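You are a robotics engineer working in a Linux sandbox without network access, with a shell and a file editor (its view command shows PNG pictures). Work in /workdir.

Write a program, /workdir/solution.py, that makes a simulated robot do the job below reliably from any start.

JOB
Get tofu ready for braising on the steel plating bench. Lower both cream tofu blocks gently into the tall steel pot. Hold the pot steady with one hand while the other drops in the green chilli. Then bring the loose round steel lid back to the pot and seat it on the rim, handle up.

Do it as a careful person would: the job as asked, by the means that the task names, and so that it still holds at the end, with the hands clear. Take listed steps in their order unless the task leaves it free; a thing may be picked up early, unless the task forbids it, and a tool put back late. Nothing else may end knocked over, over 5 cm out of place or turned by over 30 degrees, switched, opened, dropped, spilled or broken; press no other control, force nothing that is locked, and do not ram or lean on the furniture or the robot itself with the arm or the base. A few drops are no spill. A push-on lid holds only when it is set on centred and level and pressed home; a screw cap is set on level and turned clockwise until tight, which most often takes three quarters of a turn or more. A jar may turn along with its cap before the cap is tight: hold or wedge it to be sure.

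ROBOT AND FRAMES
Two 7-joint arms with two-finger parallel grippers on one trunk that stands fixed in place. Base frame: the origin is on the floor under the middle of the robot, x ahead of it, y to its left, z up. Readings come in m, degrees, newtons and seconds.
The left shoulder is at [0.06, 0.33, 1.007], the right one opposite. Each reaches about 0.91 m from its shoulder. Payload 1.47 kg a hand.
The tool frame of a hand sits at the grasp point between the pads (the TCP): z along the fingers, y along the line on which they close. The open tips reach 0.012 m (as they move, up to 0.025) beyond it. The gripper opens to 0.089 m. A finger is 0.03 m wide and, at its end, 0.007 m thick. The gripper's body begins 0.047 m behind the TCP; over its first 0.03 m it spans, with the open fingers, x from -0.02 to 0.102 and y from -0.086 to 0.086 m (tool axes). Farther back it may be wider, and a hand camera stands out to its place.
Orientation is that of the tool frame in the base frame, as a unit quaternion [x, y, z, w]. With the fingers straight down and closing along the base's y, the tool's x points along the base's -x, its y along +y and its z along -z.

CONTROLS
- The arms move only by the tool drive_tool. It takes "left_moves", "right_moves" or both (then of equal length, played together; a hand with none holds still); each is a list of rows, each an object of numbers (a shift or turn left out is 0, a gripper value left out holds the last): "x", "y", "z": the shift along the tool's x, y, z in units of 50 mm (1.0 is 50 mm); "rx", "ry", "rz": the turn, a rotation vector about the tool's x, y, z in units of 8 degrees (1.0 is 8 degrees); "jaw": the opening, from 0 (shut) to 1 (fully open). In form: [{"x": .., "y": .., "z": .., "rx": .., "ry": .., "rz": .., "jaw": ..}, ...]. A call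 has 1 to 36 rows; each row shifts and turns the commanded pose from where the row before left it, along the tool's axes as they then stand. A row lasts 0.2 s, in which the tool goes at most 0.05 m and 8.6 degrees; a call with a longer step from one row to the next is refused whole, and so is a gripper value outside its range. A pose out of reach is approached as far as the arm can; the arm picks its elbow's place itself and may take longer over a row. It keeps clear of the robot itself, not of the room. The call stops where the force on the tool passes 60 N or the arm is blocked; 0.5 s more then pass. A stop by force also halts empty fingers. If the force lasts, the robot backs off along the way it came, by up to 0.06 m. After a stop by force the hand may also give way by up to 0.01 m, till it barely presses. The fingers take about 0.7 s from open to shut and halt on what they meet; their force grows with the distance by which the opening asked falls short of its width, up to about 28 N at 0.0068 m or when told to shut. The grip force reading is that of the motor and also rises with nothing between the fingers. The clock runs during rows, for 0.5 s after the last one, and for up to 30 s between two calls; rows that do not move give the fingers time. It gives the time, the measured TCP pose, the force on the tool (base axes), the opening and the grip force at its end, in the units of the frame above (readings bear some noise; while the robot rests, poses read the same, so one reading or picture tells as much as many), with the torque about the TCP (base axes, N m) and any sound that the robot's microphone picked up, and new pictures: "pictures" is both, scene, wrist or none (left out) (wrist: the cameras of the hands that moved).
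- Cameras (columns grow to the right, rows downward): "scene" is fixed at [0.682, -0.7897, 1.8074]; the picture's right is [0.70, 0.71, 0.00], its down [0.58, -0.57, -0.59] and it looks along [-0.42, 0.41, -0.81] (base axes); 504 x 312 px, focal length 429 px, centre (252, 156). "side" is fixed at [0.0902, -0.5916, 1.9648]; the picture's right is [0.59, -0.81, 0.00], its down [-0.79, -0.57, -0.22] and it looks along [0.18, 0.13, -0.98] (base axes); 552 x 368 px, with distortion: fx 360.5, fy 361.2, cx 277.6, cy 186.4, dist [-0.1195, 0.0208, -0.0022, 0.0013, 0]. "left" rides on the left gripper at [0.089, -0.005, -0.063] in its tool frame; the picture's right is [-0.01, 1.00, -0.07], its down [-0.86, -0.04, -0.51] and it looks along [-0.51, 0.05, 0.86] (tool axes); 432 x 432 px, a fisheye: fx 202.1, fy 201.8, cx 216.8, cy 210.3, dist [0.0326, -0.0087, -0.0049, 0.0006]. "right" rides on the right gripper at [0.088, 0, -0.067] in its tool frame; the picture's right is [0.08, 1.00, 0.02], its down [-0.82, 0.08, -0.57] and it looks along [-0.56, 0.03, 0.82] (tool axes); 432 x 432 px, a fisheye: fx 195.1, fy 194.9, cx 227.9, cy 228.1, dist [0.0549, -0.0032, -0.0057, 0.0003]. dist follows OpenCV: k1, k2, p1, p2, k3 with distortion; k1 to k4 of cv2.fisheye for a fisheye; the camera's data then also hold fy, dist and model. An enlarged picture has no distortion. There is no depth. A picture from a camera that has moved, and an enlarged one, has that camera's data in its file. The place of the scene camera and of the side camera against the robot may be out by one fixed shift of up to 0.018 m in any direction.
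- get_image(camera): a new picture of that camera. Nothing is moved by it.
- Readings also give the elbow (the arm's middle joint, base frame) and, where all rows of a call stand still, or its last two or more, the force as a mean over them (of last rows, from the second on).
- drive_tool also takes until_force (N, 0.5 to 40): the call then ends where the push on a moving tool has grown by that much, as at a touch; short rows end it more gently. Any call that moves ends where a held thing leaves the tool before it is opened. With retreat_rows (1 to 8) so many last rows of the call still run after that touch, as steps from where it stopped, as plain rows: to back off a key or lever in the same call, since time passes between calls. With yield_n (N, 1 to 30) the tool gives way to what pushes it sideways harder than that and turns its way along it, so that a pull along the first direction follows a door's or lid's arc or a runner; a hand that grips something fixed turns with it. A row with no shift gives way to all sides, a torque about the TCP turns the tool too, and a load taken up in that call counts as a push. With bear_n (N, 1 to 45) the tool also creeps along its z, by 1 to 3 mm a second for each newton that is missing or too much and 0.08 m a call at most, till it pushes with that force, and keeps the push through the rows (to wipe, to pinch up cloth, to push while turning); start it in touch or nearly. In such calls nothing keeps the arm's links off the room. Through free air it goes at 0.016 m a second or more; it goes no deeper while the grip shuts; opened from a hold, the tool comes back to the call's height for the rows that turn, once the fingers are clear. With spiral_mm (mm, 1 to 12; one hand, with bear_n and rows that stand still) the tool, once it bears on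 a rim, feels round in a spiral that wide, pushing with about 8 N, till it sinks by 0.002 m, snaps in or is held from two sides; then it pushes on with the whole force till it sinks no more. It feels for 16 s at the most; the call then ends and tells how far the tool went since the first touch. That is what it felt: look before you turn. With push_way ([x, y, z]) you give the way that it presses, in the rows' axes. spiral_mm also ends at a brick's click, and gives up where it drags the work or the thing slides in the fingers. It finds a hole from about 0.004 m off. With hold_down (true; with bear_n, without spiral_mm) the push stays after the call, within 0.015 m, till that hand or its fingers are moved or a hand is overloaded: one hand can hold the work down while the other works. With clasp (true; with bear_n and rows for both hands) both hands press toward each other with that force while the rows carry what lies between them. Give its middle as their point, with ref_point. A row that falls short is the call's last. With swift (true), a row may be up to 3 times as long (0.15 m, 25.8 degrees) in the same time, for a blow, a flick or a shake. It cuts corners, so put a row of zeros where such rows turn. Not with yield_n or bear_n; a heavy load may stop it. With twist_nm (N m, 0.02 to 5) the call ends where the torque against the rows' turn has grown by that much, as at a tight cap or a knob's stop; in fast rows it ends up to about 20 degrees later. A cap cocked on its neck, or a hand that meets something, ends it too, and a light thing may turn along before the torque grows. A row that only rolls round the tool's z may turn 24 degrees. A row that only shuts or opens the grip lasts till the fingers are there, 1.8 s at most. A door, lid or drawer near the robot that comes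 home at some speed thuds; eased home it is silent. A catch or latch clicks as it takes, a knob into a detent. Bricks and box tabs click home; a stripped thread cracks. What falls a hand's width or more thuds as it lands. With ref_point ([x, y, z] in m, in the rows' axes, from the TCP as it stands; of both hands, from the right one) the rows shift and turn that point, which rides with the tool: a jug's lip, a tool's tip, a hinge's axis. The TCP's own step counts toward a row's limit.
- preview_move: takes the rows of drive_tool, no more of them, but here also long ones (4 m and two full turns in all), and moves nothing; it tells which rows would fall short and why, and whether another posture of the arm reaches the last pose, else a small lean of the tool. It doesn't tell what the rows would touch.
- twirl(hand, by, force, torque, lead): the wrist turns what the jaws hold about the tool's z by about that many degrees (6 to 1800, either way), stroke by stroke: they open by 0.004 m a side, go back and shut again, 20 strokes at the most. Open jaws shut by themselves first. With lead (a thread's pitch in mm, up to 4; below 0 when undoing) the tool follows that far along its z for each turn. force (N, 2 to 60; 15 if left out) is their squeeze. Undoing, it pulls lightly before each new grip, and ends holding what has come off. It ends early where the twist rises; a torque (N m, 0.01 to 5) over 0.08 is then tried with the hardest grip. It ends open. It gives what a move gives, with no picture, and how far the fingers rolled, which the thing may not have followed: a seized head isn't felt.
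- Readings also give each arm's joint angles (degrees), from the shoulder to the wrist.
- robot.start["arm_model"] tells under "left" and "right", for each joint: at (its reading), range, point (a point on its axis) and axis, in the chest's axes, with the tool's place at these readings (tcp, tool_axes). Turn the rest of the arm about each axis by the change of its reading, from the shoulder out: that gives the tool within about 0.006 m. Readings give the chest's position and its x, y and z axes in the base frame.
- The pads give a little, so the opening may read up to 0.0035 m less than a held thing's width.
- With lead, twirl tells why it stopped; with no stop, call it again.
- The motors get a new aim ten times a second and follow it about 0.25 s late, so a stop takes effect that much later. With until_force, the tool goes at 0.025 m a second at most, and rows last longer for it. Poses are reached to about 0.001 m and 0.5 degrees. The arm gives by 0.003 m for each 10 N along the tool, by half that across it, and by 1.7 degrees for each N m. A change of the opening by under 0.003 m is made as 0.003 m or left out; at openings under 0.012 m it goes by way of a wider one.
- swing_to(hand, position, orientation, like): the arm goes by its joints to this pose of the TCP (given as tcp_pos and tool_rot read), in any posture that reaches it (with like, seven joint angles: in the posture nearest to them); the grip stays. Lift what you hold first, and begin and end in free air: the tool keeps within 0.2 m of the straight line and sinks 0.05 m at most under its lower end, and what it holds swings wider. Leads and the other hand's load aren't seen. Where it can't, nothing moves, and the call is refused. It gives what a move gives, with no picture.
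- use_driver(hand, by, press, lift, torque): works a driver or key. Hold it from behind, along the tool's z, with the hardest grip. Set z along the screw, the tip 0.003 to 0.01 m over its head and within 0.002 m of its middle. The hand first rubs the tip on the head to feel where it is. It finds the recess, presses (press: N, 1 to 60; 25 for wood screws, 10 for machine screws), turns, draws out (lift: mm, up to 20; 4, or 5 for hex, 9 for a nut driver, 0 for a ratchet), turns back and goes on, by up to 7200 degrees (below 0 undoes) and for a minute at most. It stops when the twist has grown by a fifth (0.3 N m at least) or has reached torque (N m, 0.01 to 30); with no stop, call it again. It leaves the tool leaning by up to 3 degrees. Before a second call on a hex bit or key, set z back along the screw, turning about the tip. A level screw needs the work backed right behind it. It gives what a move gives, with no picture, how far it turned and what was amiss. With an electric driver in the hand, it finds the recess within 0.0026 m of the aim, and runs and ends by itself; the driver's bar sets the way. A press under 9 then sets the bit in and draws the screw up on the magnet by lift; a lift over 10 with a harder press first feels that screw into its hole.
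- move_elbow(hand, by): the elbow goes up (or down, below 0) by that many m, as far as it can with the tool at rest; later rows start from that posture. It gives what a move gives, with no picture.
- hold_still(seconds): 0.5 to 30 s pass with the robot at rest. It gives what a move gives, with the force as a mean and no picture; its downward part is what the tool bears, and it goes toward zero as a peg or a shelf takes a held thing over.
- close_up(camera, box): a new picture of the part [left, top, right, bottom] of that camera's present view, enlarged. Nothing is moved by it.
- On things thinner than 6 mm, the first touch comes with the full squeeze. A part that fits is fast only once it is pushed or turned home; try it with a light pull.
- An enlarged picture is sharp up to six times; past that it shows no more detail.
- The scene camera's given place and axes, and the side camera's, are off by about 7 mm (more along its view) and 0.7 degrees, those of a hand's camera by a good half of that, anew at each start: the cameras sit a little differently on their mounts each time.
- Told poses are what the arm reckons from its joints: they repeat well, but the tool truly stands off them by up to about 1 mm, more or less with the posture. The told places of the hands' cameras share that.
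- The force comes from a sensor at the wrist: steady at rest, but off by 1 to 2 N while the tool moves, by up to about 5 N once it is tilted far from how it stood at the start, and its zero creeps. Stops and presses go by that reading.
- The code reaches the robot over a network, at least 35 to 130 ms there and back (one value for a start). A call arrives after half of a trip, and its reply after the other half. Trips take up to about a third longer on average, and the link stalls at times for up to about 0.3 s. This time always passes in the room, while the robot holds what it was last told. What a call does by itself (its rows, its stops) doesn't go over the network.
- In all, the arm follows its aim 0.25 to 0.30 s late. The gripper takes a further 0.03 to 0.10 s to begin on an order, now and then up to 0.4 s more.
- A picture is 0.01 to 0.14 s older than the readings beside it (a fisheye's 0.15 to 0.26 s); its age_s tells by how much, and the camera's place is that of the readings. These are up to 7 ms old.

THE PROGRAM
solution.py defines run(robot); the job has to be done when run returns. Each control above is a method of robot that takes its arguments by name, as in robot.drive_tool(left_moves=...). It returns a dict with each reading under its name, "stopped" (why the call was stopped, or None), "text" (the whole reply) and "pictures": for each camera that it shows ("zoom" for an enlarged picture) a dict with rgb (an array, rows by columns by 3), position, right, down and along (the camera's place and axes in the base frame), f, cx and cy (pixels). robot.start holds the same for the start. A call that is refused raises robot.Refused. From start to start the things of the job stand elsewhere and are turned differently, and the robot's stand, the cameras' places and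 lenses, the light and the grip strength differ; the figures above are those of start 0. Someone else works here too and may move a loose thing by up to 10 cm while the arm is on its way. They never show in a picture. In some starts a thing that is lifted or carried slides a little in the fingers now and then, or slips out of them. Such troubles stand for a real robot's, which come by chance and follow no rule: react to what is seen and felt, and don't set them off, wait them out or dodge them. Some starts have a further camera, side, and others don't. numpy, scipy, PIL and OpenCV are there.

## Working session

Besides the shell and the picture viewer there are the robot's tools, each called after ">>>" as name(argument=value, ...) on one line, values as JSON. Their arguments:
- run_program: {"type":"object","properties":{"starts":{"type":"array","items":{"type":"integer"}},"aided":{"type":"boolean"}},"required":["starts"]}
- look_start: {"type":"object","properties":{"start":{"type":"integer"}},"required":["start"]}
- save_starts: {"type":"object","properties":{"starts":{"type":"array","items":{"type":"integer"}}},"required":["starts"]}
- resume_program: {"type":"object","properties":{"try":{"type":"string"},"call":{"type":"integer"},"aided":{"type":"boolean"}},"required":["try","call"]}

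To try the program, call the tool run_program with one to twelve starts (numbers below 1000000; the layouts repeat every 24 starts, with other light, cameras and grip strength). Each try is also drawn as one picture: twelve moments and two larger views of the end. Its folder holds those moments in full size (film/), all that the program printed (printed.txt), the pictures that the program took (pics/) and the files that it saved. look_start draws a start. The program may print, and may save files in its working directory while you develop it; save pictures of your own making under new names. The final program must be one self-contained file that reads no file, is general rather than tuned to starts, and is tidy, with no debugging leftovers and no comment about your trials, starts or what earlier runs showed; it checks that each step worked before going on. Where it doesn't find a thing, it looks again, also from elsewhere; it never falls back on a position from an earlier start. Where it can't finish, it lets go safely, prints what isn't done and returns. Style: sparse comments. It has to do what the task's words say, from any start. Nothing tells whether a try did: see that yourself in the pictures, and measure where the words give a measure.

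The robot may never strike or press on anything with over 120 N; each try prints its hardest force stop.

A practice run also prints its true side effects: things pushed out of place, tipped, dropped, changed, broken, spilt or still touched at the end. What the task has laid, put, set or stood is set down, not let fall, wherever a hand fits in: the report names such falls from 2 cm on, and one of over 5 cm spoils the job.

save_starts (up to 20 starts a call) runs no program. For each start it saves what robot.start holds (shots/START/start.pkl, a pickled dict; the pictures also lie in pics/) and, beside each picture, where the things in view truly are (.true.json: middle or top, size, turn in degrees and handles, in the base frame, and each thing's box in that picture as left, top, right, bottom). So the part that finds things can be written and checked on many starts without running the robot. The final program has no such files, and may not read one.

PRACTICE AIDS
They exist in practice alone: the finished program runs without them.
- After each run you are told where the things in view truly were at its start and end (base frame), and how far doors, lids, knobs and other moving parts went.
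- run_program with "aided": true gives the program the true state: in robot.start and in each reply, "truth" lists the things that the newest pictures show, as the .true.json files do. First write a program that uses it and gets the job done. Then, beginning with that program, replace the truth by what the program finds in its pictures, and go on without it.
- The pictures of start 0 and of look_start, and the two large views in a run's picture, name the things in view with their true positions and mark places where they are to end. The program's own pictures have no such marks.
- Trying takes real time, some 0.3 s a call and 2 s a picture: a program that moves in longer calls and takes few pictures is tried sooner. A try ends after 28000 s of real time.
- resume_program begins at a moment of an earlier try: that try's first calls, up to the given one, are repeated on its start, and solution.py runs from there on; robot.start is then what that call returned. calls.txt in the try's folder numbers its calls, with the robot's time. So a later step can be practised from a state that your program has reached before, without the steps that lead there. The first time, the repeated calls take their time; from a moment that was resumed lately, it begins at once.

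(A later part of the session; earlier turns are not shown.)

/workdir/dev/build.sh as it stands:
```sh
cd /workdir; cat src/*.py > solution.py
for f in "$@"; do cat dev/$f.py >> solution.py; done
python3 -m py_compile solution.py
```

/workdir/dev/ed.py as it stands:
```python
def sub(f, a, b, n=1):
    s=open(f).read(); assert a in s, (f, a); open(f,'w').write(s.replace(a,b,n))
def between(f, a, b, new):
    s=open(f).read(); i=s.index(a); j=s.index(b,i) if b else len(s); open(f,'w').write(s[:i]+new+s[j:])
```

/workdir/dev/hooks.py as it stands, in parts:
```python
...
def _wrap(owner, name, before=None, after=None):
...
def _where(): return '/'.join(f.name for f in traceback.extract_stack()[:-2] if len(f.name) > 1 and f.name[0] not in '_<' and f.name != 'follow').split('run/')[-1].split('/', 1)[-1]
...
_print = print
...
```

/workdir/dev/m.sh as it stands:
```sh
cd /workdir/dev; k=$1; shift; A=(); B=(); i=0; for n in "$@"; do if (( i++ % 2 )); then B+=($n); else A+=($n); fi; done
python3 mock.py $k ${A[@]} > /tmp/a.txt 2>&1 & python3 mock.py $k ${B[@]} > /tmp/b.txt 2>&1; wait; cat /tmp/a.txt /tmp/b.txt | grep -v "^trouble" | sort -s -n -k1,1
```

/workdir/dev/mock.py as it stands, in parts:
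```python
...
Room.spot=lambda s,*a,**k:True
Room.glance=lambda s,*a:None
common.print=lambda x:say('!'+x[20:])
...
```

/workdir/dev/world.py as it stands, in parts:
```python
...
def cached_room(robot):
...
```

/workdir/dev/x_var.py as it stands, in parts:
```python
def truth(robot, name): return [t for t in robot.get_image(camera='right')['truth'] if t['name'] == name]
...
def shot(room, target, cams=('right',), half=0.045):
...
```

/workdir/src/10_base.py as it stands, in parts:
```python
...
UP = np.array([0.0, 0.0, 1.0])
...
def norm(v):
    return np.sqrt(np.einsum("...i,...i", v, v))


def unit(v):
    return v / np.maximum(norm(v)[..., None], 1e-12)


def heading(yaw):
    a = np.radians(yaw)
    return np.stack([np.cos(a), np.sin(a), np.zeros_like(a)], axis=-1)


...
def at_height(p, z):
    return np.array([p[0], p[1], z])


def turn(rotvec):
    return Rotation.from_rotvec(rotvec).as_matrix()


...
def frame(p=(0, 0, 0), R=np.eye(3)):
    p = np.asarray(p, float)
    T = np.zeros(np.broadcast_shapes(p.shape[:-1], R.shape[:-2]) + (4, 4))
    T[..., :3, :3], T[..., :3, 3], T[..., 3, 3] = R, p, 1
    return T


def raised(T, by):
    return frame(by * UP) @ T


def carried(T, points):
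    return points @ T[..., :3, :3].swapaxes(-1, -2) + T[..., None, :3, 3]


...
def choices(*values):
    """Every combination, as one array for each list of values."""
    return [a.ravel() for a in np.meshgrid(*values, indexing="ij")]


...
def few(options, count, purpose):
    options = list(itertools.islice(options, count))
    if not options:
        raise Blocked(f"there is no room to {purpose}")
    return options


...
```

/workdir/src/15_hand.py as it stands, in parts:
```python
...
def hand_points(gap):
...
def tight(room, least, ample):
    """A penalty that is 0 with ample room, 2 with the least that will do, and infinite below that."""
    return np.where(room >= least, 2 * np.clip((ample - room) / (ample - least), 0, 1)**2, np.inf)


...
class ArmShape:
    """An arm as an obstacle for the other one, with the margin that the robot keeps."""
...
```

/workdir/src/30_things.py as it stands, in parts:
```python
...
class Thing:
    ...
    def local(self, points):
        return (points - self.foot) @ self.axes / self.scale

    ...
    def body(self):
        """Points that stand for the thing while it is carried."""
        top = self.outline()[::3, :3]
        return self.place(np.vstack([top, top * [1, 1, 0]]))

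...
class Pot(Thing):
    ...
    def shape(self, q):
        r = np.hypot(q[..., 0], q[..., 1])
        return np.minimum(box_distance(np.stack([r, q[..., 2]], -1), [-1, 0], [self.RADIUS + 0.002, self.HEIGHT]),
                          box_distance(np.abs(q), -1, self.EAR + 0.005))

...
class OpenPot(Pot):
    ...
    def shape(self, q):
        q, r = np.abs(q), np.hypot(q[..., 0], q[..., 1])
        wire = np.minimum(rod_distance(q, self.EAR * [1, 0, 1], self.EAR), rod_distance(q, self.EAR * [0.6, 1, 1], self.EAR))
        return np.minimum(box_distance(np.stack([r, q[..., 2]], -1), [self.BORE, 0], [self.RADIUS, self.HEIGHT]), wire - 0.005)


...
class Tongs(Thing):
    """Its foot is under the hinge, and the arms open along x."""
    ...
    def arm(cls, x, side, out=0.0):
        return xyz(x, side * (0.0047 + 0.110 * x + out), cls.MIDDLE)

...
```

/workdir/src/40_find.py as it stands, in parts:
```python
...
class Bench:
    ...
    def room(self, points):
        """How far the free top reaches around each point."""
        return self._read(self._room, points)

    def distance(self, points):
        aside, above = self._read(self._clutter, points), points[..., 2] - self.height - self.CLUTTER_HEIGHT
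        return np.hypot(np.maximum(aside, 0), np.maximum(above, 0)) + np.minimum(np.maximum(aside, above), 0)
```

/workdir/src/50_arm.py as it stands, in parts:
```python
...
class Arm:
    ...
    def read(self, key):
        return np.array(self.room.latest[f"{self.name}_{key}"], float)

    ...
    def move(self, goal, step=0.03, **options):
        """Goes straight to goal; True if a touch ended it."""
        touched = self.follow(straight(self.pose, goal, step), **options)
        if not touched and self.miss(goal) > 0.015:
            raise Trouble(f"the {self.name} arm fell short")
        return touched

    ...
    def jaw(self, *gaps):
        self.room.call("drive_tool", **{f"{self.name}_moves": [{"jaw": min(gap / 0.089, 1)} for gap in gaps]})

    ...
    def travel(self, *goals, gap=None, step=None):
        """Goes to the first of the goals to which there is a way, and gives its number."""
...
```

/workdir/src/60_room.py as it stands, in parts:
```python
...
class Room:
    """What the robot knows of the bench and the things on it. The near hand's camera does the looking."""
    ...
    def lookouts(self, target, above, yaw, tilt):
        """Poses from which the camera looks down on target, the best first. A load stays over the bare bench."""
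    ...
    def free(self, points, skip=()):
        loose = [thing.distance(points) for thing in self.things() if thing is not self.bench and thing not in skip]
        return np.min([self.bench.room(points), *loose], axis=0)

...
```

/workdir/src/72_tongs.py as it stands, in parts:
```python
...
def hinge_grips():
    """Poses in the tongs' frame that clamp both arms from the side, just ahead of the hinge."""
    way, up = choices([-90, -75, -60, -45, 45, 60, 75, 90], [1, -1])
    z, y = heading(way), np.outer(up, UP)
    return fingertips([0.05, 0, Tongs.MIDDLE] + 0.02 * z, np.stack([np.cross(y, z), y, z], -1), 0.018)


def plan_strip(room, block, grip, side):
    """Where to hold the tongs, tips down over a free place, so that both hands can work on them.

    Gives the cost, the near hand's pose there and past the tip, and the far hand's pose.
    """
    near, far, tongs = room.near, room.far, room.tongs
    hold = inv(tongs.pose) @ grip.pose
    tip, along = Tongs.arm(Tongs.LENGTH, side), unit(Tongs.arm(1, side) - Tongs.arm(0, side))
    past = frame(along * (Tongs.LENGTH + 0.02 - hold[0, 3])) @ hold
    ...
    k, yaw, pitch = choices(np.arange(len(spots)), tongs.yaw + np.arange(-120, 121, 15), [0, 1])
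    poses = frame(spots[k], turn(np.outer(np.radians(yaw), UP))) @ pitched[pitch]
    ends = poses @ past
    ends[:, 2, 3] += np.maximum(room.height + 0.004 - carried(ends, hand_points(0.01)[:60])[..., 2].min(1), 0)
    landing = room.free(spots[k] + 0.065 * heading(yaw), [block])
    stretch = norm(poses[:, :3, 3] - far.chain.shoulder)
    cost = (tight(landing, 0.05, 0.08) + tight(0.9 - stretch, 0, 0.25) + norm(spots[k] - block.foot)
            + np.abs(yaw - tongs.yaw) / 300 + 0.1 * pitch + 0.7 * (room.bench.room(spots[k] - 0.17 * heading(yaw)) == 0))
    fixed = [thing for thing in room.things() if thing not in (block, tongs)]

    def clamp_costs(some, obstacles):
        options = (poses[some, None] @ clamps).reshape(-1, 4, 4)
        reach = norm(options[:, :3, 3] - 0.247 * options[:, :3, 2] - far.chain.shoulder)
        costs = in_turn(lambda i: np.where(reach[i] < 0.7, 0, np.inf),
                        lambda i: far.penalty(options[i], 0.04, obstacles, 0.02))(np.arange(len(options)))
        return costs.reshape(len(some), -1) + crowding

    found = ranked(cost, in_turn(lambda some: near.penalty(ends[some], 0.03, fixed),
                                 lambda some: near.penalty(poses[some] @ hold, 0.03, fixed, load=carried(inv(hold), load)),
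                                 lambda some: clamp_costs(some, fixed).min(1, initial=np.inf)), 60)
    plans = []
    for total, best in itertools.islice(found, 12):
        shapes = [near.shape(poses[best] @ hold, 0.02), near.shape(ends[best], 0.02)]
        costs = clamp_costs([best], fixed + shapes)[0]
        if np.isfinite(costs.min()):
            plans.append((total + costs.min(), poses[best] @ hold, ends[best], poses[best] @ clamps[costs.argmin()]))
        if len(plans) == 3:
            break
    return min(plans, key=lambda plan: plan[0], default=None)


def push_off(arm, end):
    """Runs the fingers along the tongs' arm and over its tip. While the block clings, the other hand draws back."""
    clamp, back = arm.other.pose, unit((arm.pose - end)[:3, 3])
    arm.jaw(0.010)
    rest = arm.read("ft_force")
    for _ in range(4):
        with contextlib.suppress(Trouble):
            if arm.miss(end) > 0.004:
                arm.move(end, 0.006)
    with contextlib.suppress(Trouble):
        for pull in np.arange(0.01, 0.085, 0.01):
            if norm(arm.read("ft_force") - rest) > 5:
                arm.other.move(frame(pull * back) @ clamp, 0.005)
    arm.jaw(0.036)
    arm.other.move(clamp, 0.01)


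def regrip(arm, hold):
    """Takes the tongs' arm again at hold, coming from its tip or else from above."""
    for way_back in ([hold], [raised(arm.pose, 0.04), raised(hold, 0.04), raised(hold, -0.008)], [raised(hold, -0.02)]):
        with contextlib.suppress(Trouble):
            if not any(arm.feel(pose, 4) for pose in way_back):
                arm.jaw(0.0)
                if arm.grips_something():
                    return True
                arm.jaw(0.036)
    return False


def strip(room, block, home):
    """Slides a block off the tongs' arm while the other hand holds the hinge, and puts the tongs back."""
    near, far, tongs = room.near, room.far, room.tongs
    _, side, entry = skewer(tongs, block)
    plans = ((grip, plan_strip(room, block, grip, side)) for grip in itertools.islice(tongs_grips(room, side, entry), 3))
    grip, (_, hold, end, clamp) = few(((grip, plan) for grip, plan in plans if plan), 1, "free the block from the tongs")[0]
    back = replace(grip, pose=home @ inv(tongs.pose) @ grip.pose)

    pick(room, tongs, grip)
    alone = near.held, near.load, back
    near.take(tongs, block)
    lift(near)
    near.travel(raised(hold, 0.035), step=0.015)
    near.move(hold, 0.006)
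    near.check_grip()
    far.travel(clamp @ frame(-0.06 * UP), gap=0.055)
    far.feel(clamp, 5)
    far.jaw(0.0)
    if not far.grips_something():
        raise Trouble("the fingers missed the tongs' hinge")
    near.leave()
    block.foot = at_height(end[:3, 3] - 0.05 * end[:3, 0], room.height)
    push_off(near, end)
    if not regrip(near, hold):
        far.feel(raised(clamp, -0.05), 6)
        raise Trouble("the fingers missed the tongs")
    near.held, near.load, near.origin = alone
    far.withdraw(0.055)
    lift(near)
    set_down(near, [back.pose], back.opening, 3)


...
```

View /workdir/runs/047_start3/strip.png

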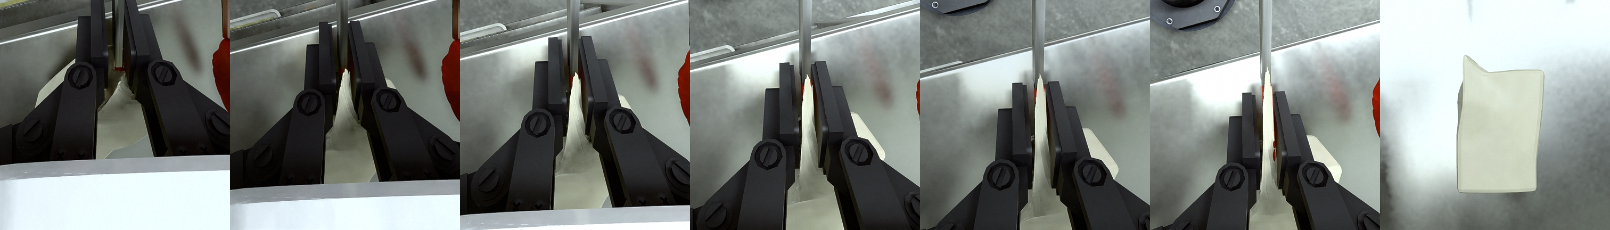

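```bash
cd /workdir
python3 - <<'E'
import sys; sys.path.insert(0,'dev')
from ed import *
f='src/72_tongs.py'
between(f,'def plan_strip','    fixed = [thing','''def stroke(hold, side):
    """The fingers' way from hold over the arm's tip, in the tongs' frame.

    They reach below the block, and rise and dip where the paddle begins so that no corner catches on it.
    """
    x, depth = np.array([(hold[0, 3], 0.018), (0.22, 0.018), (0.24, 0.003), (0.256, 0.014), (0.27, 0.006), (0.292, 0.006)]).T
    return frame(Tongs.arm(x, side) - Tongs.arm(x[0], side) - np.outer(depth, UP)) @ hold


def above_bench(room, poses):
    lowest = carried(poses, hand_points(0.01)[:60])[..., 2].min(-1)
    return raised(poses, np.maximum(room.height + 0.004 - lowest, 0)[:, None])


def plan_strip(room, block, grip, side):
    """Where to hold the tongs, tips down over a free place, so that both hands can work on them.

    Gives the cost, the near hand's pose there and its stroke, and the far hand's pose.
    """
    near, far, tongs = room.near, room.far, room.tongs
    hold = inv(tongs.pose) @ grip.pose
    way = stroke(hold, side)
    load = tongs.local(np.vstack([tongs.body(), block.body()]))
    clamps = hinge_grips()
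    apart = np.min([ArmShape(pose, 0.02, []).distance(carried(clamps, hand_points(0.04))) for pose in (hold, way[0])], (0, 2))
    clamps, crowding = clamps[apart > 0.002], tight(apart[apart > 0.002], 0.002, 0.02)

    pitched = frame(R=turn(np.outer(np.radians([16, 22]), [0, 1, 0]))) @ frame(-Tongs.arm(Tongs.LENGTH, side))
    pitched[:, 2, 3] += np.maximum(0.024, 0.003 - carried(pitched, load)[..., 2].min(1))
    spots = room.spots(block.foot, 0.35, 0.04, [block, tongs])
    k, yaw, pitch = choices(np.arange(len(spots)), tongs.yaw + np.arange(-120, 121, 15), [0, 1])
    poses = frame(spots[k], turn(np.outer(np.radians(yaw), UP))) @ pitched[pitch]
    ends = above_bench(room, poses @ way[-1])
    landing = room.free(spots[k] + 0.065 * heading(yaw), [block])
    passing = np.min([room.chilli.distance(spots[k] - back * heading(yaw)) for back in (0, 0.04, 0.08)], axis=0)
    stretch = norm(poses[:, :3, 3] - far.chain.shoulder)
    cost = (tight(landing, 0.05, 0.08) + tight(passing, 0.04, 0.075) + tight(0.9 - stretch, 0, 0.25) + norm(spots[k] - block.foot)
            + np.abs(yaw - tongs.yaw) / 300 + 0.1 * pitch + 0.7 * (room.bench.room(spots[k] - 0.17 * heading(yaw)) == 0))
''')
sub(f,'''        shapes = [near.shape(poses[best] @ hold, 0.02), near.shape(ends[best], 0.02)]
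        costs = clamp_costs([best], fixed + shapes)[0]
        if np.isfinite(costs.min()):
            plans.append((total + costs.min(), poses[best] @ hold, ends[best], poses[best] @ clamps[costs.argmin()]))
''','''        start, path = poses[best] @ hold, above_bench(room, poses[best] @ way)
        costs = clamp_costs([best], fixed + [near.shape(pose, 0.02) for pose in (start, path[0], path[-1])])[0]
        if np.isfinite(costs.min()):
            plans.append((total + costs.min(), start, path, poses[best] @ clamps[costs.argmin()]))
''')
between(f,'def push_off','def regrip','''def push_off(arm, path):
    arm.jaw(0.010)
    for pose in [*path, path[-1]]:
        with contextlib.suppress(Trouble):
            arm.move(pose, 0.006)
    arm.jaw(0.036)


''')
sub(f,'grip, (_, hold, end, clamp) =','grip, (_, hold, path, clamp) =')
sub(f,'''    block.foot = at_height(end[:3, 3] - 0.05 * end[:3, 0], room.height)
    push_off(near, end)
''','''    block.foot = at_height(path[-1, :3, 3] - 0.05 * path[-1, :3, 0], room.height)
    push_off(near, path)
''')
E
bash dev/build.sh; head -12 dev/common.py; sed -i 's/^Room.glance=lambda s,\*a:None/Room.glance=lambda s,*a:None\nRoom.agrees=lambda s,*a:True/' dev/mock.py; time bash dev/m.sh t 0 1 3 4 5 8 12 13 14 17 19 22
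```

```text
import glob,pickle,sys,time
sys.path.insert(0,'/workdir/dev')
from mont import mont,save
for f in sorted(glob.glob('/workdir/src/*.py')): exec(compile(open(f).read(),f,'exec'))
np.set_printoptions(precision=4,suppress=True,linewidth=200)
def load(s):
    d=pickle.load(open(glob.glob(f'/workdir/runs/0*_start{s}/data.pkl')[0],'rb'))
    d['V']={v['tag']:View(v['pic'],frame(*v['pose']),0.089) for v in d['views']}
    d['T']=lambda n,tag=None:[t for t in (d['truth'] if tag is None else [v for v in d['views'] if v['tag']==tag][0]['truth']) if t['name']==n]
    return d
def loadc(s):
    d=load(s); m=pickle.load(open(f'/workdir/cache/mount{s}.pkl','rb'))
0 placeE4.3 placeE- placeE4.7 placeE- placeF1.9 <tof 0.2> placeE- placeE2.0 placeE1.0 <tof 0.3> <tof 0.0> lower strip(5.6 [ 0.41 -0.16] y122 t51) <ton 1.0> placeE- placeE1.5 placeE0.9 <tof 0.1> sw <tof 0.0> lower | 10s 875rows
1 placeE1.3 <tof 1.1> sw <tof 0.0> lower strip(2.5 [ 0.49 -0.23] y105 t35) <ton 0.7> placeE- placeE- placeE- placeE1.5 <tof 0.4> <tof 0.0> lower | 4s 671rows
3 placeE- placeE3.4 placeE2.5 placeF0.4 <tof 0.2> placeE0.7 <tof 0.0> sw <tof 0.0> lower strip(2.6 [ 0.44 -0.09] y123 t51) <ton 0.6> placeE- placeE1.1 <tof 0.4> <tof 0.0> lower | 6s 781rows
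4 placeE3.1 placeF0.6 <tof 0.3> placeE0.5 <tof 0.0> sw <tof 0.0> lower strip(2.3 [ 0.5  -0.11] y107 t25) <ton 0.0> placeE- placeE1.2 <tof 0.4> sw <tof 0.0> lower | 6s 729rows
5 placeE- placeE1.2 <tof 0.4> <tof 0.0> lower strip(1.9 [ 0.5  -0.11] y122 t41) <ton 0.4> placeE0.9 <tof 0.4> <tof 0.0> lower | 4s 665rows
8 placeE- placeE1.7 placeE1.1 <tof 0.4> sw <tof 0.0> lower strip(2.7 [ 0.42 -0.16] y130 t25) <ton 0.1> placeE- placeE1.0 <tof 0.0> <tof 0.0> lower | 5s 718rows
12 placeF1.2 <tof 0.9> placeE1.0 placeE- placeE0.4 <tof 0.0> sw <tof 0.0> lower strip(none) strip(3.4 [ 0.49 -0.09] y107 t35) <ton 0.7> placeE0.8 <tof 0.4> <tof 0.0> lower | 5s 761rows
13 placeE- placeE1.1 <tof 0.4> sw <tof 0.0> lower strip(1.7 [ 0.43 -0.09] y120 t51) <ton 0.6> placeE- placeE- placeE0.6 <tof 0.4> <tof 0.0> lower | 4s 709rows
14 placeE- placeE3.3 placeE2.9 placeF0.3 <tof 0.0> placeE- placeE0.9 <tof 0.0> <tof 0.0> lower strip(0.5 [ 0.58 -0.24] y84 t41) <ton 0.3> placeE3.0 placeE2.3 placeF0.1 <tof 0.0> placeE0.8 <tof 0.0> sw <tof 0.0> lower | 11s 829rows
17 placeE- placeE1.1 <tof 0.3> sw <tof 0.0> lower strip(3.4 [ 0.47 -0.11] y84 t25) <ton 0.1> placeE1.1 <tof 0.6> <tof 0.0> lower | 5s 685rows
19 placeE1.9 placeE1.4 <tof 0.7> <tof 0.0> lower sw strip(1.3 [ 0.51 -0.18] y78 t41) <ton 0.3> placeE0.9 <tof 0.4> <tof 0.0> lower | 4s 673rows
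22 placeF1.0 <tof 0.8> placeE1.4 placeE- placeE0.8 <tof 0.0> sw <tof 0.0> lower strip(2.5 [ 0.47 -0.03] y136 t41) <ton 1.1> placeE0.8 <tof 0.4> <tof 0.0> lower | 5s 749rows
real	0m44.124s
user	1m14.640s
sys	0m1.038s
```

```bash
cd /workdir; cat > dev/x_all.py <<'E'

def _run(robot):
    Room.snap = lambda s, *a: [None, None]; Room.agrees = lambda s, *a: True; Room.glance = lambda s, *a: False
    room = cached_room(robot); near, tongs = room.near, room.tongs
    block = min(room.blocks, key=lambda b: tongs.distance(b.middle)); F = []; S = {}
    def note(r, x, arm, *a, **k):
        if 'push_off' in _where(): F.append('%.0f' % (arm.read('ft_force') @ S['back']))
    def begin(arm, path): S.update(back=unit((path[0] - path[1])[:3, 3]), end=path[-1, :3, 3]); F.append('t%.0f' % np.degrees(np.arcsin(path[0, 2, 0])))
    _wrap(Arm, 'move', None, note); _wrap(globals(), 'push_off', begin)
    try: strip(room, block, tongs.pose)
    except Trouble as e: F.append(str(e))
    t = min(truth(robot, 'tofu block'), key=lambda t: norm(np.array(t['centre']) - block.foot)); c = np.array(t['centre'])
    near.travel(*few(room.lookouts(c, 0.3, 0, 15), 9, '')[::2])
    t = min(truth(robot, 'tofu block'), key=lambda t: norm(np.array(t['centre']) - block.foot))
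    c = np.array(t['centre']); k = np.array(t['corners']); d = c - S['end']; h = -unit(S['back'] * [1, 1, 0])
    _print(' '.join(F), 'landed %.3f %.3f' % (d @ h, d @ np.cross(UP, h)), 'sides', (1000 * norm(k - np.roll(k, 1, 0))).round(), 'top %.3f' % (t['top_z'] - room.height))
    shot(room, c, (near.name,), half=0.065)
E
bash dev/build.sh hooks world x_var x_all
```

```text
(no output)
```

>>> run_program(starts=[120,121,123,124,125,128,132,133,134,137,139,142], aided=true)

```text
start 120: the program ran to its end; ended at 10 s after 5 calls; force stops 0; side effects: none; picture: runs/048_start120/film.png
truly, at the start (base frame, m): tofu block middle [0.524, -0.366, 0.834]; soup pot middle [0.385, -0.459, 0.909], turned 83.0 degrees; tofu block middle [0.623, -0.277, 0.834]; chilli middle [0.562, -0.183, 0.829], turned -128.0 degrees; pot lid middle [0.065, -0.669, 0.839], turned -112.0 degrees
truly, at the end (base frame, m): tofu block middle [0.524, -0.366, 0.834]; soup pot middle [0.385, -0.459, 0.909], turned 83.0 degrees; tofu block middle [0.623, -0.277, 0.834]; chilli middle [0.562, -0.183, 0.829], turned -128.0 degrees; pot lid middle [0.065, -0.669, 0.839], turned -112.0 degrees; tongs middle [0.716, -0.328, 0.834], turned -169.0 degrees; induction plate heat dial middle [0.636, -0.492, 0.855], turned to 210.0 degrees (shut 210.0, open 0.0); sizzle board middle [0.927, -0.18, 0.927], turned 152.0 degrees; side plate middle [0.772, 0.0, 0.854], turned 111.0 degrees; side plate middle [0.772, 0.0, 0.843], turned -107.0 degrees; sizzle board middle [0.926, -0.179, 0.903], turned 151.0 degrees; side plate middle [0.773, -0.001, 0.832], turned 106.0 degrees; sizzle board middle [0.926, -0.18, 0.879], turned 151.0 degrees; sizzle board middle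 [0.925, -0.18, 0.855], turned 151.0 degrees; induction plate middle [0.812, -0.572, 0.851], turned -139.0 degrees; side plate middle [0.586, -0.275, 0.609], turned 85.0 degrees
truly, parts that move: induction plate heat dial turns from 210 (shut) to 0 (open) degrees: 210 at the start, 210 to 210 on the way, 210 at the end
KeyError: 'end'

start 121: the program ran to its end; ended at 85 s after 39 calls; force stops 0; side effects: none; picture: runs/048_start121/film.png
truly, at the start (base frame, m): tofu block middle [0.534, -0.345, 0.827]; soup pot middle [0.403, -0.518, 0.902], turned 144.0 degrees; tofu block middle [0.629, -0.252, 0.827]; chilli middle [0.536, -0.165, 0.822], turned -124.0 degrees; pot lid middle [0.159, -0.637, 0.832], turned 115.0 degrees
truly, at the end (base frame, m): tofu block middle [0.534, -0.345, 0.827]; soup pot middle [0.403, -0.518, 0.902], turned 144.0 degrees; tofu block middle [0.431, -0.35, 0.828]; chilli middle [0.536, -0.165, 0.822], turned -124.0 degrees; pot lid middle [0.159, -0.637, 0.832], turned 115.0 degrees; induction plate heat dial middle [0.652, -0.466, 0.849], turned to 210.0 degrees (shut 210.0, open 0.0); rice bowl middle [0.364, -0.346, 0.624], turned 55.0 degrees; tongs middle [0.706, -0.295, 0.827], turned -172.0 degrees; side plate middle [0.527, -0.257, 0.658], turned -160.0 degrees; rice bowl middle [0.364, -0.346, 0.61], turned -63.0 degrees; side plate middle [0.527, -0.258, 0.647], turned 117.0 degrees; rice bowl middle [0.365, -0.346, 0.596], turned -86.0 degrees; side plate middle [0.527, -0.258, 0.636], turned 105.0 degrees; takeaway tray middle [0.322, -0.74, 0.836], turned -136.0 degrees; rice bowl middle [0.364, -0.346, 0.582], turned -33.0 degrees; takeaway tray middle [0.322, -0.74,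 0.83], turned -136.0 degrees
truly, parts that move: induction plate heat dial turns from 210 (shut) to 0 (open) degrees: 210 at the start, 210 to 210 on the way, 210 at the end
t26 0 1 1 4 -0 0 landed 0.052 0.002 sides [70. 48. 67. 56.] top 0.032

start 123: the program ran to its end; ended at 10 s after 5 calls; force stops 0; side effects: none; picture: runs/048_start123/film.png
truly, at the start (base frame, m): tofu block middle [0.557, -0.275, 0.833]; soup pot middle [0.424, -0.371, 0.908], turned 125.0 degrees; tofu block middle [0.644, -0.175, 0.833]; chilli middle [0.56, -0.065, 0.828], turned 129.0 degrees; pot lid middle [0.262, -0.527, 0.838], turned 159.0 degrees
truly, at the end (base frame, m): tofu block middle [0.557, -0.275, 0.833]; soup pot middle [0.424, -0.371, 0.908], turned 125.0 degrees; tofu block middle [0.644, -0.175, 0.833]; chilli middle [0.56, -0.065, 0.828], turned 129.0 degrees; pot lid middle [0.262, -0.527, 0.838], turned 159.0 degrees; tongs middle [0.746, -0.209, 0.833], turned -168.0 degrees; induction plate heat dial middle [0.685, -0.386, 0.855], turned to 210.0 degrees (shut 210.0, open 0.0); side plate middle [0.736, 0.074, 0.853], turned 115.0 degrees; side plate middle [0.736, 0.073, 0.842], turned -103.0 degrees; side plate middle [0.738, 0.073, 0.832], turned 110.0 degrees; sizzle board middle [0.949, -0.012, 0.926], turned 159.0 degrees; sizzle board middle [0.948, -0.012, 0.902], turned 159.0 degrees; sizzle board middle [0.948, -0.013, 0.878], turned 158.0 degrees; induction plate middle [0.87, -0.441, 0.851], turned -131.0 degrees; sizzle plate middle [0.885, -0.455, 0.901], turned 139.0 degrees; sizzle board middle [0.947, -0.013, 0.854], turned 159.0 degrees
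truly, parts that move: induction plate heat dial turns from 210 (shut) to 0 (open) degrees: 210 at the start, 210 to 210 on the way, 210 at the end
KeyError: 'end'

start 124: the program ran to its end; ended at 86 s after 37 calls; force stops 0; side effects: none; picture: runs/048_start124/film.png
truly, at the start (base frame, m): tofu block middle [0.57, -0.334, 0.831]; soup pot middle [0.435, -0.393, 0.906], turned -39.0 degrees; tofu block middle [0.657, -0.238, 0.832]; chilli middle [0.671, -0.092, 0.826], turned -168.0 degrees; pot lid middle [0.208, -0.606, 0.836], turned -66.0 degrees
truly, at the end (base frame, m): tofu block middle [0.57, -0.334, 0.831]; soup pot middle [0.435, -0.393, 0.906], turned -39.0 degrees; tofu block middle [0.555, -0.228, 0.831]; chilli middle [0.671, -0.092, 0.826], turned -168.0 degrees; pot lid middle [0.208, -0.606, 0.836], turned -66.0 degrees; tongs middle [0.763, -0.227, 0.831], turned -155.0 degrees; induction plate heat dial middle [0.695, -0.447, 0.853], turned to 210.0 degrees (shut 210.0, open 0.0); side plate middle [0.764, 0.037, 0.851], turned 141.0 degrees; side plate middle [0.764, 0.036, 0.84], turned -77.0 degrees; side plate middle [0.765, 0.036, 0.83], turned 136.0 degrees; side plate middle [0.609, -0.247, 0.607], turned 54.0 degrees; rice bowl middle [0.426, -0.412, 0.628], turned -5.0 degrees
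truly, parts that move: induction plate heat dial turns from 210 (shut) to 0 (open) degrees: 210 at the start, 210 to 210 on the way, 210 at the end
t26 0 2 2 5 0 0 0 landed 0.041 -0.006 sides [48. 67. 48. 67.] top 0.030

start 125: the program ran to its end; ended at 19 s after 9 calls; force stops 0; side effects: none; picture: runs/048_start125/film.png
truly, at the start (base frame, m): tofu block middle [0.546, -0.352, 0.826]; soup pot middle [0.402, -0.486, 0.901], turned -34.0 degrees; tofu block middle [0.642, -0.262, 0.826]; chilli middle [0.44, -0.276, 0.821], turned 25.0 degrees; pot lid middle [0.114, -0.615, 0.831], turned 137.0 degrees
truly, at the end (base frame, m): tofu block middle [0.546, -0.352, 0.826]; soup pot middle [0.402, -0.486, 0.901], turned -34.0 degrees; tofu block middle [0.644, -0.269, 0.826]; chilli middle [0.44, -0.276, 0.821], turned 25.0 degrees; pot lid middle [0.114, -0.615, 0.831], turned 137.0 degrees; tongs middle [0.759, -0.286, 0.826], turned 175.0 degrees; induction plate heat dial middle [0.66, -0.476, 0.848], turned to 210.0 degrees (shut 210.0, open 0.0); sizzle board middle [0.958, -0.15, 0.919], turned 173.0 degrees; sizzle board middle [0.957, -0.15, 0.895], turned 172.0 degrees; sizzle board middle [0.957, -0.151, 0.871], turned 172.0 degrees; sizzle board middle [0.957, -0.15, 0.847], turned 173.0 degrees; sizzle board middle [0.957, -0.149, 0.823], turned 172.0 degrees; induction plate middle [0.838, -0.551, 0.843], turned -137.0 degrees; sizzle plate middle [0.852, -0.566, 0.894], turned 133.0 degrees; side plate middle [0.784, 0.022, 0.846], turned 134.0 degrees; side plate middle [0.784, 0.022, 0.835], turned -84.0 degrees
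truly, parts that move: induction plate heat dial turns from 210 (shut) to 0 (open) degrees: 210 at the start, 210 to 210 on the way, 210 at the end
<run_path>.Dropped: the right hand lost what it held

start 128: the program ran to its end; ended at 96 s after 41 calls; force stops 0; side effects: none; picture: runs/048_start128/film.png
truly, at the start (base frame, m): tofu block middle [0.547, -0.304, 0.835]; soup pot middle [0.452, -0.454, 0.91], turned 123.0 degrees; tofu block middle [0.632, -0.207, 0.836]; chilli middle [0.573, -0.16, 0.83], turned 24.0 degrees; pot lid middle [0.146, -0.641, 0.84], turned -106.0 degrees
truly, at the end (base frame, m): tofu block middle [0.547, -0.304, 0.835]; soup pot middle [0.452, -0.454, 0.91], turned 123.0 degrees; tofu block middle [0.267, -0.498, 0.835]; chilli middle [0.573, -0.16, 0.83], turned 24.0 degrees; pot lid middle [0.146, -0.641, 0.84], turned -106.0 degrees; takeaway tray middle [0.357, -0.707, 0.844], turned -117.0 degrees; takeaway tray middle [0.357, -0.707, 0.838], turned -117.0 degrees; steamed bun middle [0.247, -0.872, 0.84]; dinner plate middle [0.218, -0.666, 0.633], turned 115.0 degrees; dinner plate middle [0.218, -0.666, 0.622], turned -84.0 degrees
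truly, parts that move: induction plate heat dial turns from 210 (shut) to 0 (open) degrees: 210 at the start, 210 to 210 on the way, 210 at the end
t32 -0 -1 0 0 -1 -0 -0 landed 0.040 -0.025 sides [48. 68. 48. 68.] top 0.030

start 132: the program ran to its end; ended at 94 s after 42 calls; force stops 2, the hardest at 66 N; side effects: tongs was pushed out of place; tongs is still touched; tongs/arm is still touched; picture: runs/048_start132/film.png
truly, at the start (base frame, m): tofu block middle [0.508, -0.411, 0.844]; soup pot middle [0.401, -0.507, 0.919], turned -47.0 degrees; tofu block middle [0.612, -0.323, 0.845]; chilli middle [0.673, -0.225, 0.839], turned -160.0 degrees; pot lid middle [0.1, -0.675, 0.849], turned -179.0 degrees
truly, at the end (base frame, m): tofu block middle [0.508, -0.411, 0.844]; soup pot middle [0.401, -0.507, 0.919], turned -47.0 degrees; tofu block middle [0.516, -0.192, 0.847]; chilli middle [0.678, -0.225, 0.839], turned -159.0 degrees; pot lid middle [0.1, -0.675, 0.849], turned -179.0 degrees; tongs middle [0.539, -0.1, 0.858], turned -58.0 degrees; side plate middle [0.751, -0.065, 0.864], turned 169.0 degrees; side plate middle [0.751, -0.065, 0.853], turned -50.0 degrees; side plate middle [0.752, -0.065, 0.842], turned 164.0 degrees; sizzle board middle [0.721, -0.177, 0.627], turned -100.0 degrees; sizzle board middle [0.72, -0.178, 0.603], turned -100.0 degrees; sizzle board middle [0.721, -0.177, 0.579], turned -100.0 degrees; rice bowl middle [0.893, 0.053, 0.867], turned -26.0 degrees; rice bowl middle [0.893, 0.053, 0.853], turned 174.0 degrees; induction plate heat dial middle [0.618, -0.539, 0.866], turned to 210.0 degrees (shut 210.0, open 0.0); sizzle board middle [0.721, -0.177, 0.555], turned -100.0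 degrees
truly, parts that move: induction plate heat dial turns from 210 (shut) to 0 (open) degrees: 210 at the start, 210 to 210 on the way, 210 at the end
t36 -0 the fingers missed the tongs landed -0.059 -0.010 sides [73. 51. 73. 39.] top 0.042

start 133: the program ran to its end; ended at 85 s after 36 calls; force stops 0; side effects: none; picture: runs/048_start133/film.png
truly, at the start (base frame, m): tofu block middle [0.549, -0.29, 0.831]; soup pot middle [0.422, -0.47, 0.906], turned -57.0 degrees; tofu block middle [0.632, -0.193, 0.832]; chilli middle [0.596, -0.1, 0.826], turned 159.0 degrees; pot lid middle [0.188, -0.627, 0.836], turned -142.0 degrees
truly, at the end (base frame, m): tofu block middle [0.549, -0.29, 0.831]; soup pot middle [0.422, -0.47, 0.906], turned -57.0 degrees; tofu block middle [0.455, -0.217, 0.841]; chilli middle [0.596, -0.1, 0.826], turned 159.0 degrees; pot lid middle [0.188, -0.627, 0.836], turned -142.0 degrees; induction plate heat dial middle [0.677, -0.4, 0.853], turned to 210.0 degrees (shut 210.0, open 0.0); rice bowl middle [0.385, -0.29, 0.628], turned 98.0 degrees; tongs middle [0.741, -0.208, 0.831], turned -170.0 degrees; rice bowl middle [0.385, -0.29, 0.614], turned -21.0 degrees; rice bowl middle [0.385, -0.29, 0.6], turned -44.0 degrees
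truly, parts that move: induction plate heat dial turns from 210 (shut) to 0 (open) degrees: 210 at the start, 210 to 210 on the way, 210 at the end
t42 1 14 19 23 22 18 11 landed 0.030 -0.017 sides [43. 66. 31. 73.] top 0.057

start 134: the program ran to its end; ended at 91 s after 38 calls; force stops 0; side effects: none; picture: runs/048_start134/film.png
truly, at the start (base frame, m): tofu block middle [0.565, -0.299, 0.827]; soup pot middle [0.384, -0.392, 0.902], turned -111.0 degrees; tofu block middle [0.648, -0.2, 0.829]; chilli middle [0.588, -0.092, 0.822], turned -142.0 degrees; pot lid middle [0.12, -0.682, 0.832], turned 57.0 degrees
truly, at the end (base frame, m): tofu block middle [0.565, -0.299, 0.827]; soup pot middle [0.384, -0.392, 0.902], turned -111.0 degrees; tofu block middle [0.508, -0.482, 0.828]; chilli middle [0.588, -0.092, 0.822], turned -142.0 degrees; pot lid middle [0.12, -0.682, 0.832], turned 57.0 degrees; takeaway tray middle [0.399, -0.694, 0.836], turned -136.0 degrees; takeaway tray middle [0.399, -0.694, 0.83], turned -136.0 degrees; bench cloth middle [0.639, -0.642, 0.814], its own corners [[0.736, -0.595, 0.813], [0.735, -0.596, 0.815], [0.601, -0.741, 0.815], [0.604, -0.743, 0.813]], 53% lying open; induction plate heat dial middle [0.692, -0.41, 0.849], turned to 210.0 degrees (shut 210.0, open 0.0); fried spring roll middle [0.528, -0.827, 0.827], turned 136.0 degrees; fried spring roll middle [0.506, -0.852, 0.827], turned 139.0 degrees; fried roll tray middle [0.506, -0.852, 0.822], turned 139.0 degrees; fried spring roll middle [0.484, -0.877, 0.827], turned 142.0 degrees; side plate middle [0.774, -0.721, 0.826], turned 139.0 degrees; broth jug middle [0.662, -0.848, 0.877], turned -41.0 degrees; steamed bun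 middle [0.265, -0.866, 0.832]
truly, parts that move: induction plate heat dial turns from 210 (shut) to 0 (open) degrees: 210 at the start, 210 to 210 on the way, 210 at the end
t42 1 9 3 8 1 1 1 landed 0.037 -0.036 sides [49. 67. 56. 65.] top 0.032

start 137: the program ran to its end; ended at 83 s after 39 calls; force stops 0; side effects: none; picture: runs/048_start137/film.png
truly, at the start (base frame, m): tofu block middle [0.521, -0.342, 0.841]; soup pot middle [0.424, -0.532, 0.916], turned 113.0 degrees; tofu block middle [0.615, -0.251, 0.841]; chilli middle [0.301, -0.364, 0.836], turned 3.0 degrees; pot lid middle [0.115, -0.644, 0.846], turned 74.0 degrees
truly, at the end (base frame, m): tofu block middle [0.521, -0.342, 0.841]; soup pot middle [0.424, -0.532, 0.916], turned 113.0 degrees; tofu block middle [0.509, -0.211, 0.841]; chilli middle [0.301, -0.364, 0.836], turned 3.0 degrees; pot lid middle [0.115, -0.644, 0.846], turned 74.0 degrees; tongs middle [0.714, -0.266, 0.841], turned -148.0 degrees; induction plate heat dial middle [0.638, -0.464, 0.862], turned to 210.0 degrees (shut 210.0, open 0.0); side plate middle [0.749, 0.008, 0.861], turned 120.0 degrees; side plate middle [0.749, 0.007, 0.85], turned -98.0 degrees; side plate middle [0.75, 0.007, 0.839], turned 115.0 degrees
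truly, parts that move: induction plate heat dial turns from 210 (shut) to 0 (open) degrees: 210 at the start, 210 to 210 on the way, 210 at the end
t26 -0 9 13 3 -0 -0 landed 0.030 -0.040 sides [49. 68. 54. 74.] top 0.033

start 139: the program ran to its end; ended at 78 s after 37 calls; force stops 0; side effects: none; picture: runs/048_start139/film.png
truly, at the start (base frame, m): tofu block middle [0.5, -0.433, 0.83]; soup pot middle [0.415, -0.613, 0.905], turned 104.0 degrees; tofu block middle [0.597, -0.347, 0.831]; chilli middle [0.292, -0.469, 0.825], turned 42.0 degrees; pot lid middle [0.081, -0.67, 0.835], turned -156.0 degrees
truly, at the end (base frame, m): tofu block middle [0.5, -0.433, 0.83]; soup pot middle [0.415, -0.613, 0.905], turned 104.0 degrees; tofu block middle [0.55, -0.335, 0.83]; chilli middle [0.292, -0.469, 0.825], turned 42.0 degrees; pot lid middle [0.081, -0.67, 0.835], turned -156.0 degrees; tongs middle [0.698, -0.373, 0.832], turned 177.0 degrees; induction plate heat dial middle [0.61, -0.56, 0.852], turned to 210.0 degrees (shut 210.0, open 0.0); side plate middle [0.506, -0.349, 0.661], turned -135.0 degrees; side plate middle [0.506, -0.351, 0.65], turned 141.0 degrees; side plate middle [0.506, -0.35, 0.639], turned 130.0 degrees; side plate middle [0.507, -0.35, 0.628], turned -114.0 degrees; side plate middle [0.506, -0.35, 0.617], turned -87.0 degrees; side plate middle [0.505, -0.35, 0.606], turned 52.0 degrees; side plate middle [0.762, -0.066, 0.85], turned 149.0 degrees; side plate middle [0.762, -0.066, 0.839], turned -69.0 degrees; side plate middle [0.505, -0.35, 0.595], turned 92.0 degrees
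truly, parts that move: induction plate heat dial turns from 210 (shut) to 0 (open) degrees: 210 at the start, 210 to 210 on the way, 210 at the end
t42 0 2 9 0 0 1 1 landed 0.045 0.049 sides [67. 50. 70. 46.] top 0.032

start 142: the program ran to its end; ended at 86 s after 40 calls; force stops 0; side effects: tofu on the floor; picture: runs/048_start142/film.png
truly, at the start (base frame, m): tofu block middle [0.57, -0.284, 0.839]; soup pot middle [0.43, -0.391, 0.915], turned 58.0 degrees; tofu block middle [0.656, -0.186, 0.84]; chilli middle [0.694, -0.07, 0.835], turned 177.0 degrees; pot lid middle [0.234, -0.567, 0.845], turned 61.0 degrees
truly, at the end (base frame, m): tofu block middle [0.57, -0.284, 0.839]; soup pot middle [0.43, -0.391, 0.915], turned 58.0 degrees; tofu block middle [0.29, 0.188, 0.02]; chilli middle [0.694, -0.07, 0.835], turned 177.0 degrees; pot lid middle [0.234, -0.567, 0.845], turned 61.0 degrees; induction plate heat dial middle [0.697, -0.395, 0.861], turned to 210.0 degrees (shut 210.0, open 0.0); tongs middle [0.74, -0.214, 0.84], turned -156.0 degrees; side plate middle [0.547, -0.187, 0.67], turned -131.0 degrees; side plate middle [0.548, -0.188, 0.648], turned 134.0 degrees; side plate middle [0.548, -0.188, 0.626], turned -83.0 degrees; side plate middle [0.547, -0.188, 0.615], turned 56.0 degrees; bench cloth middle [0.643, -0.628, 0.826], its own corners [[0.741, -0.58, 0.825], [0.74, -0.581, 0.827], [0.606, -0.727, 0.827], [0.608, -0.728, 0.825]], 53% lying open
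truly, parts that move: induction plate heat dial turns from 210 (shut) to 0 (open) degrees: 210 at the start, 210 to 210 on the way, 210 at the end
t42 -0 9 2 0 3 -0 -1 landed 0.106 -0.118 sides [48. 68. 48. 67.] top 0.029
```

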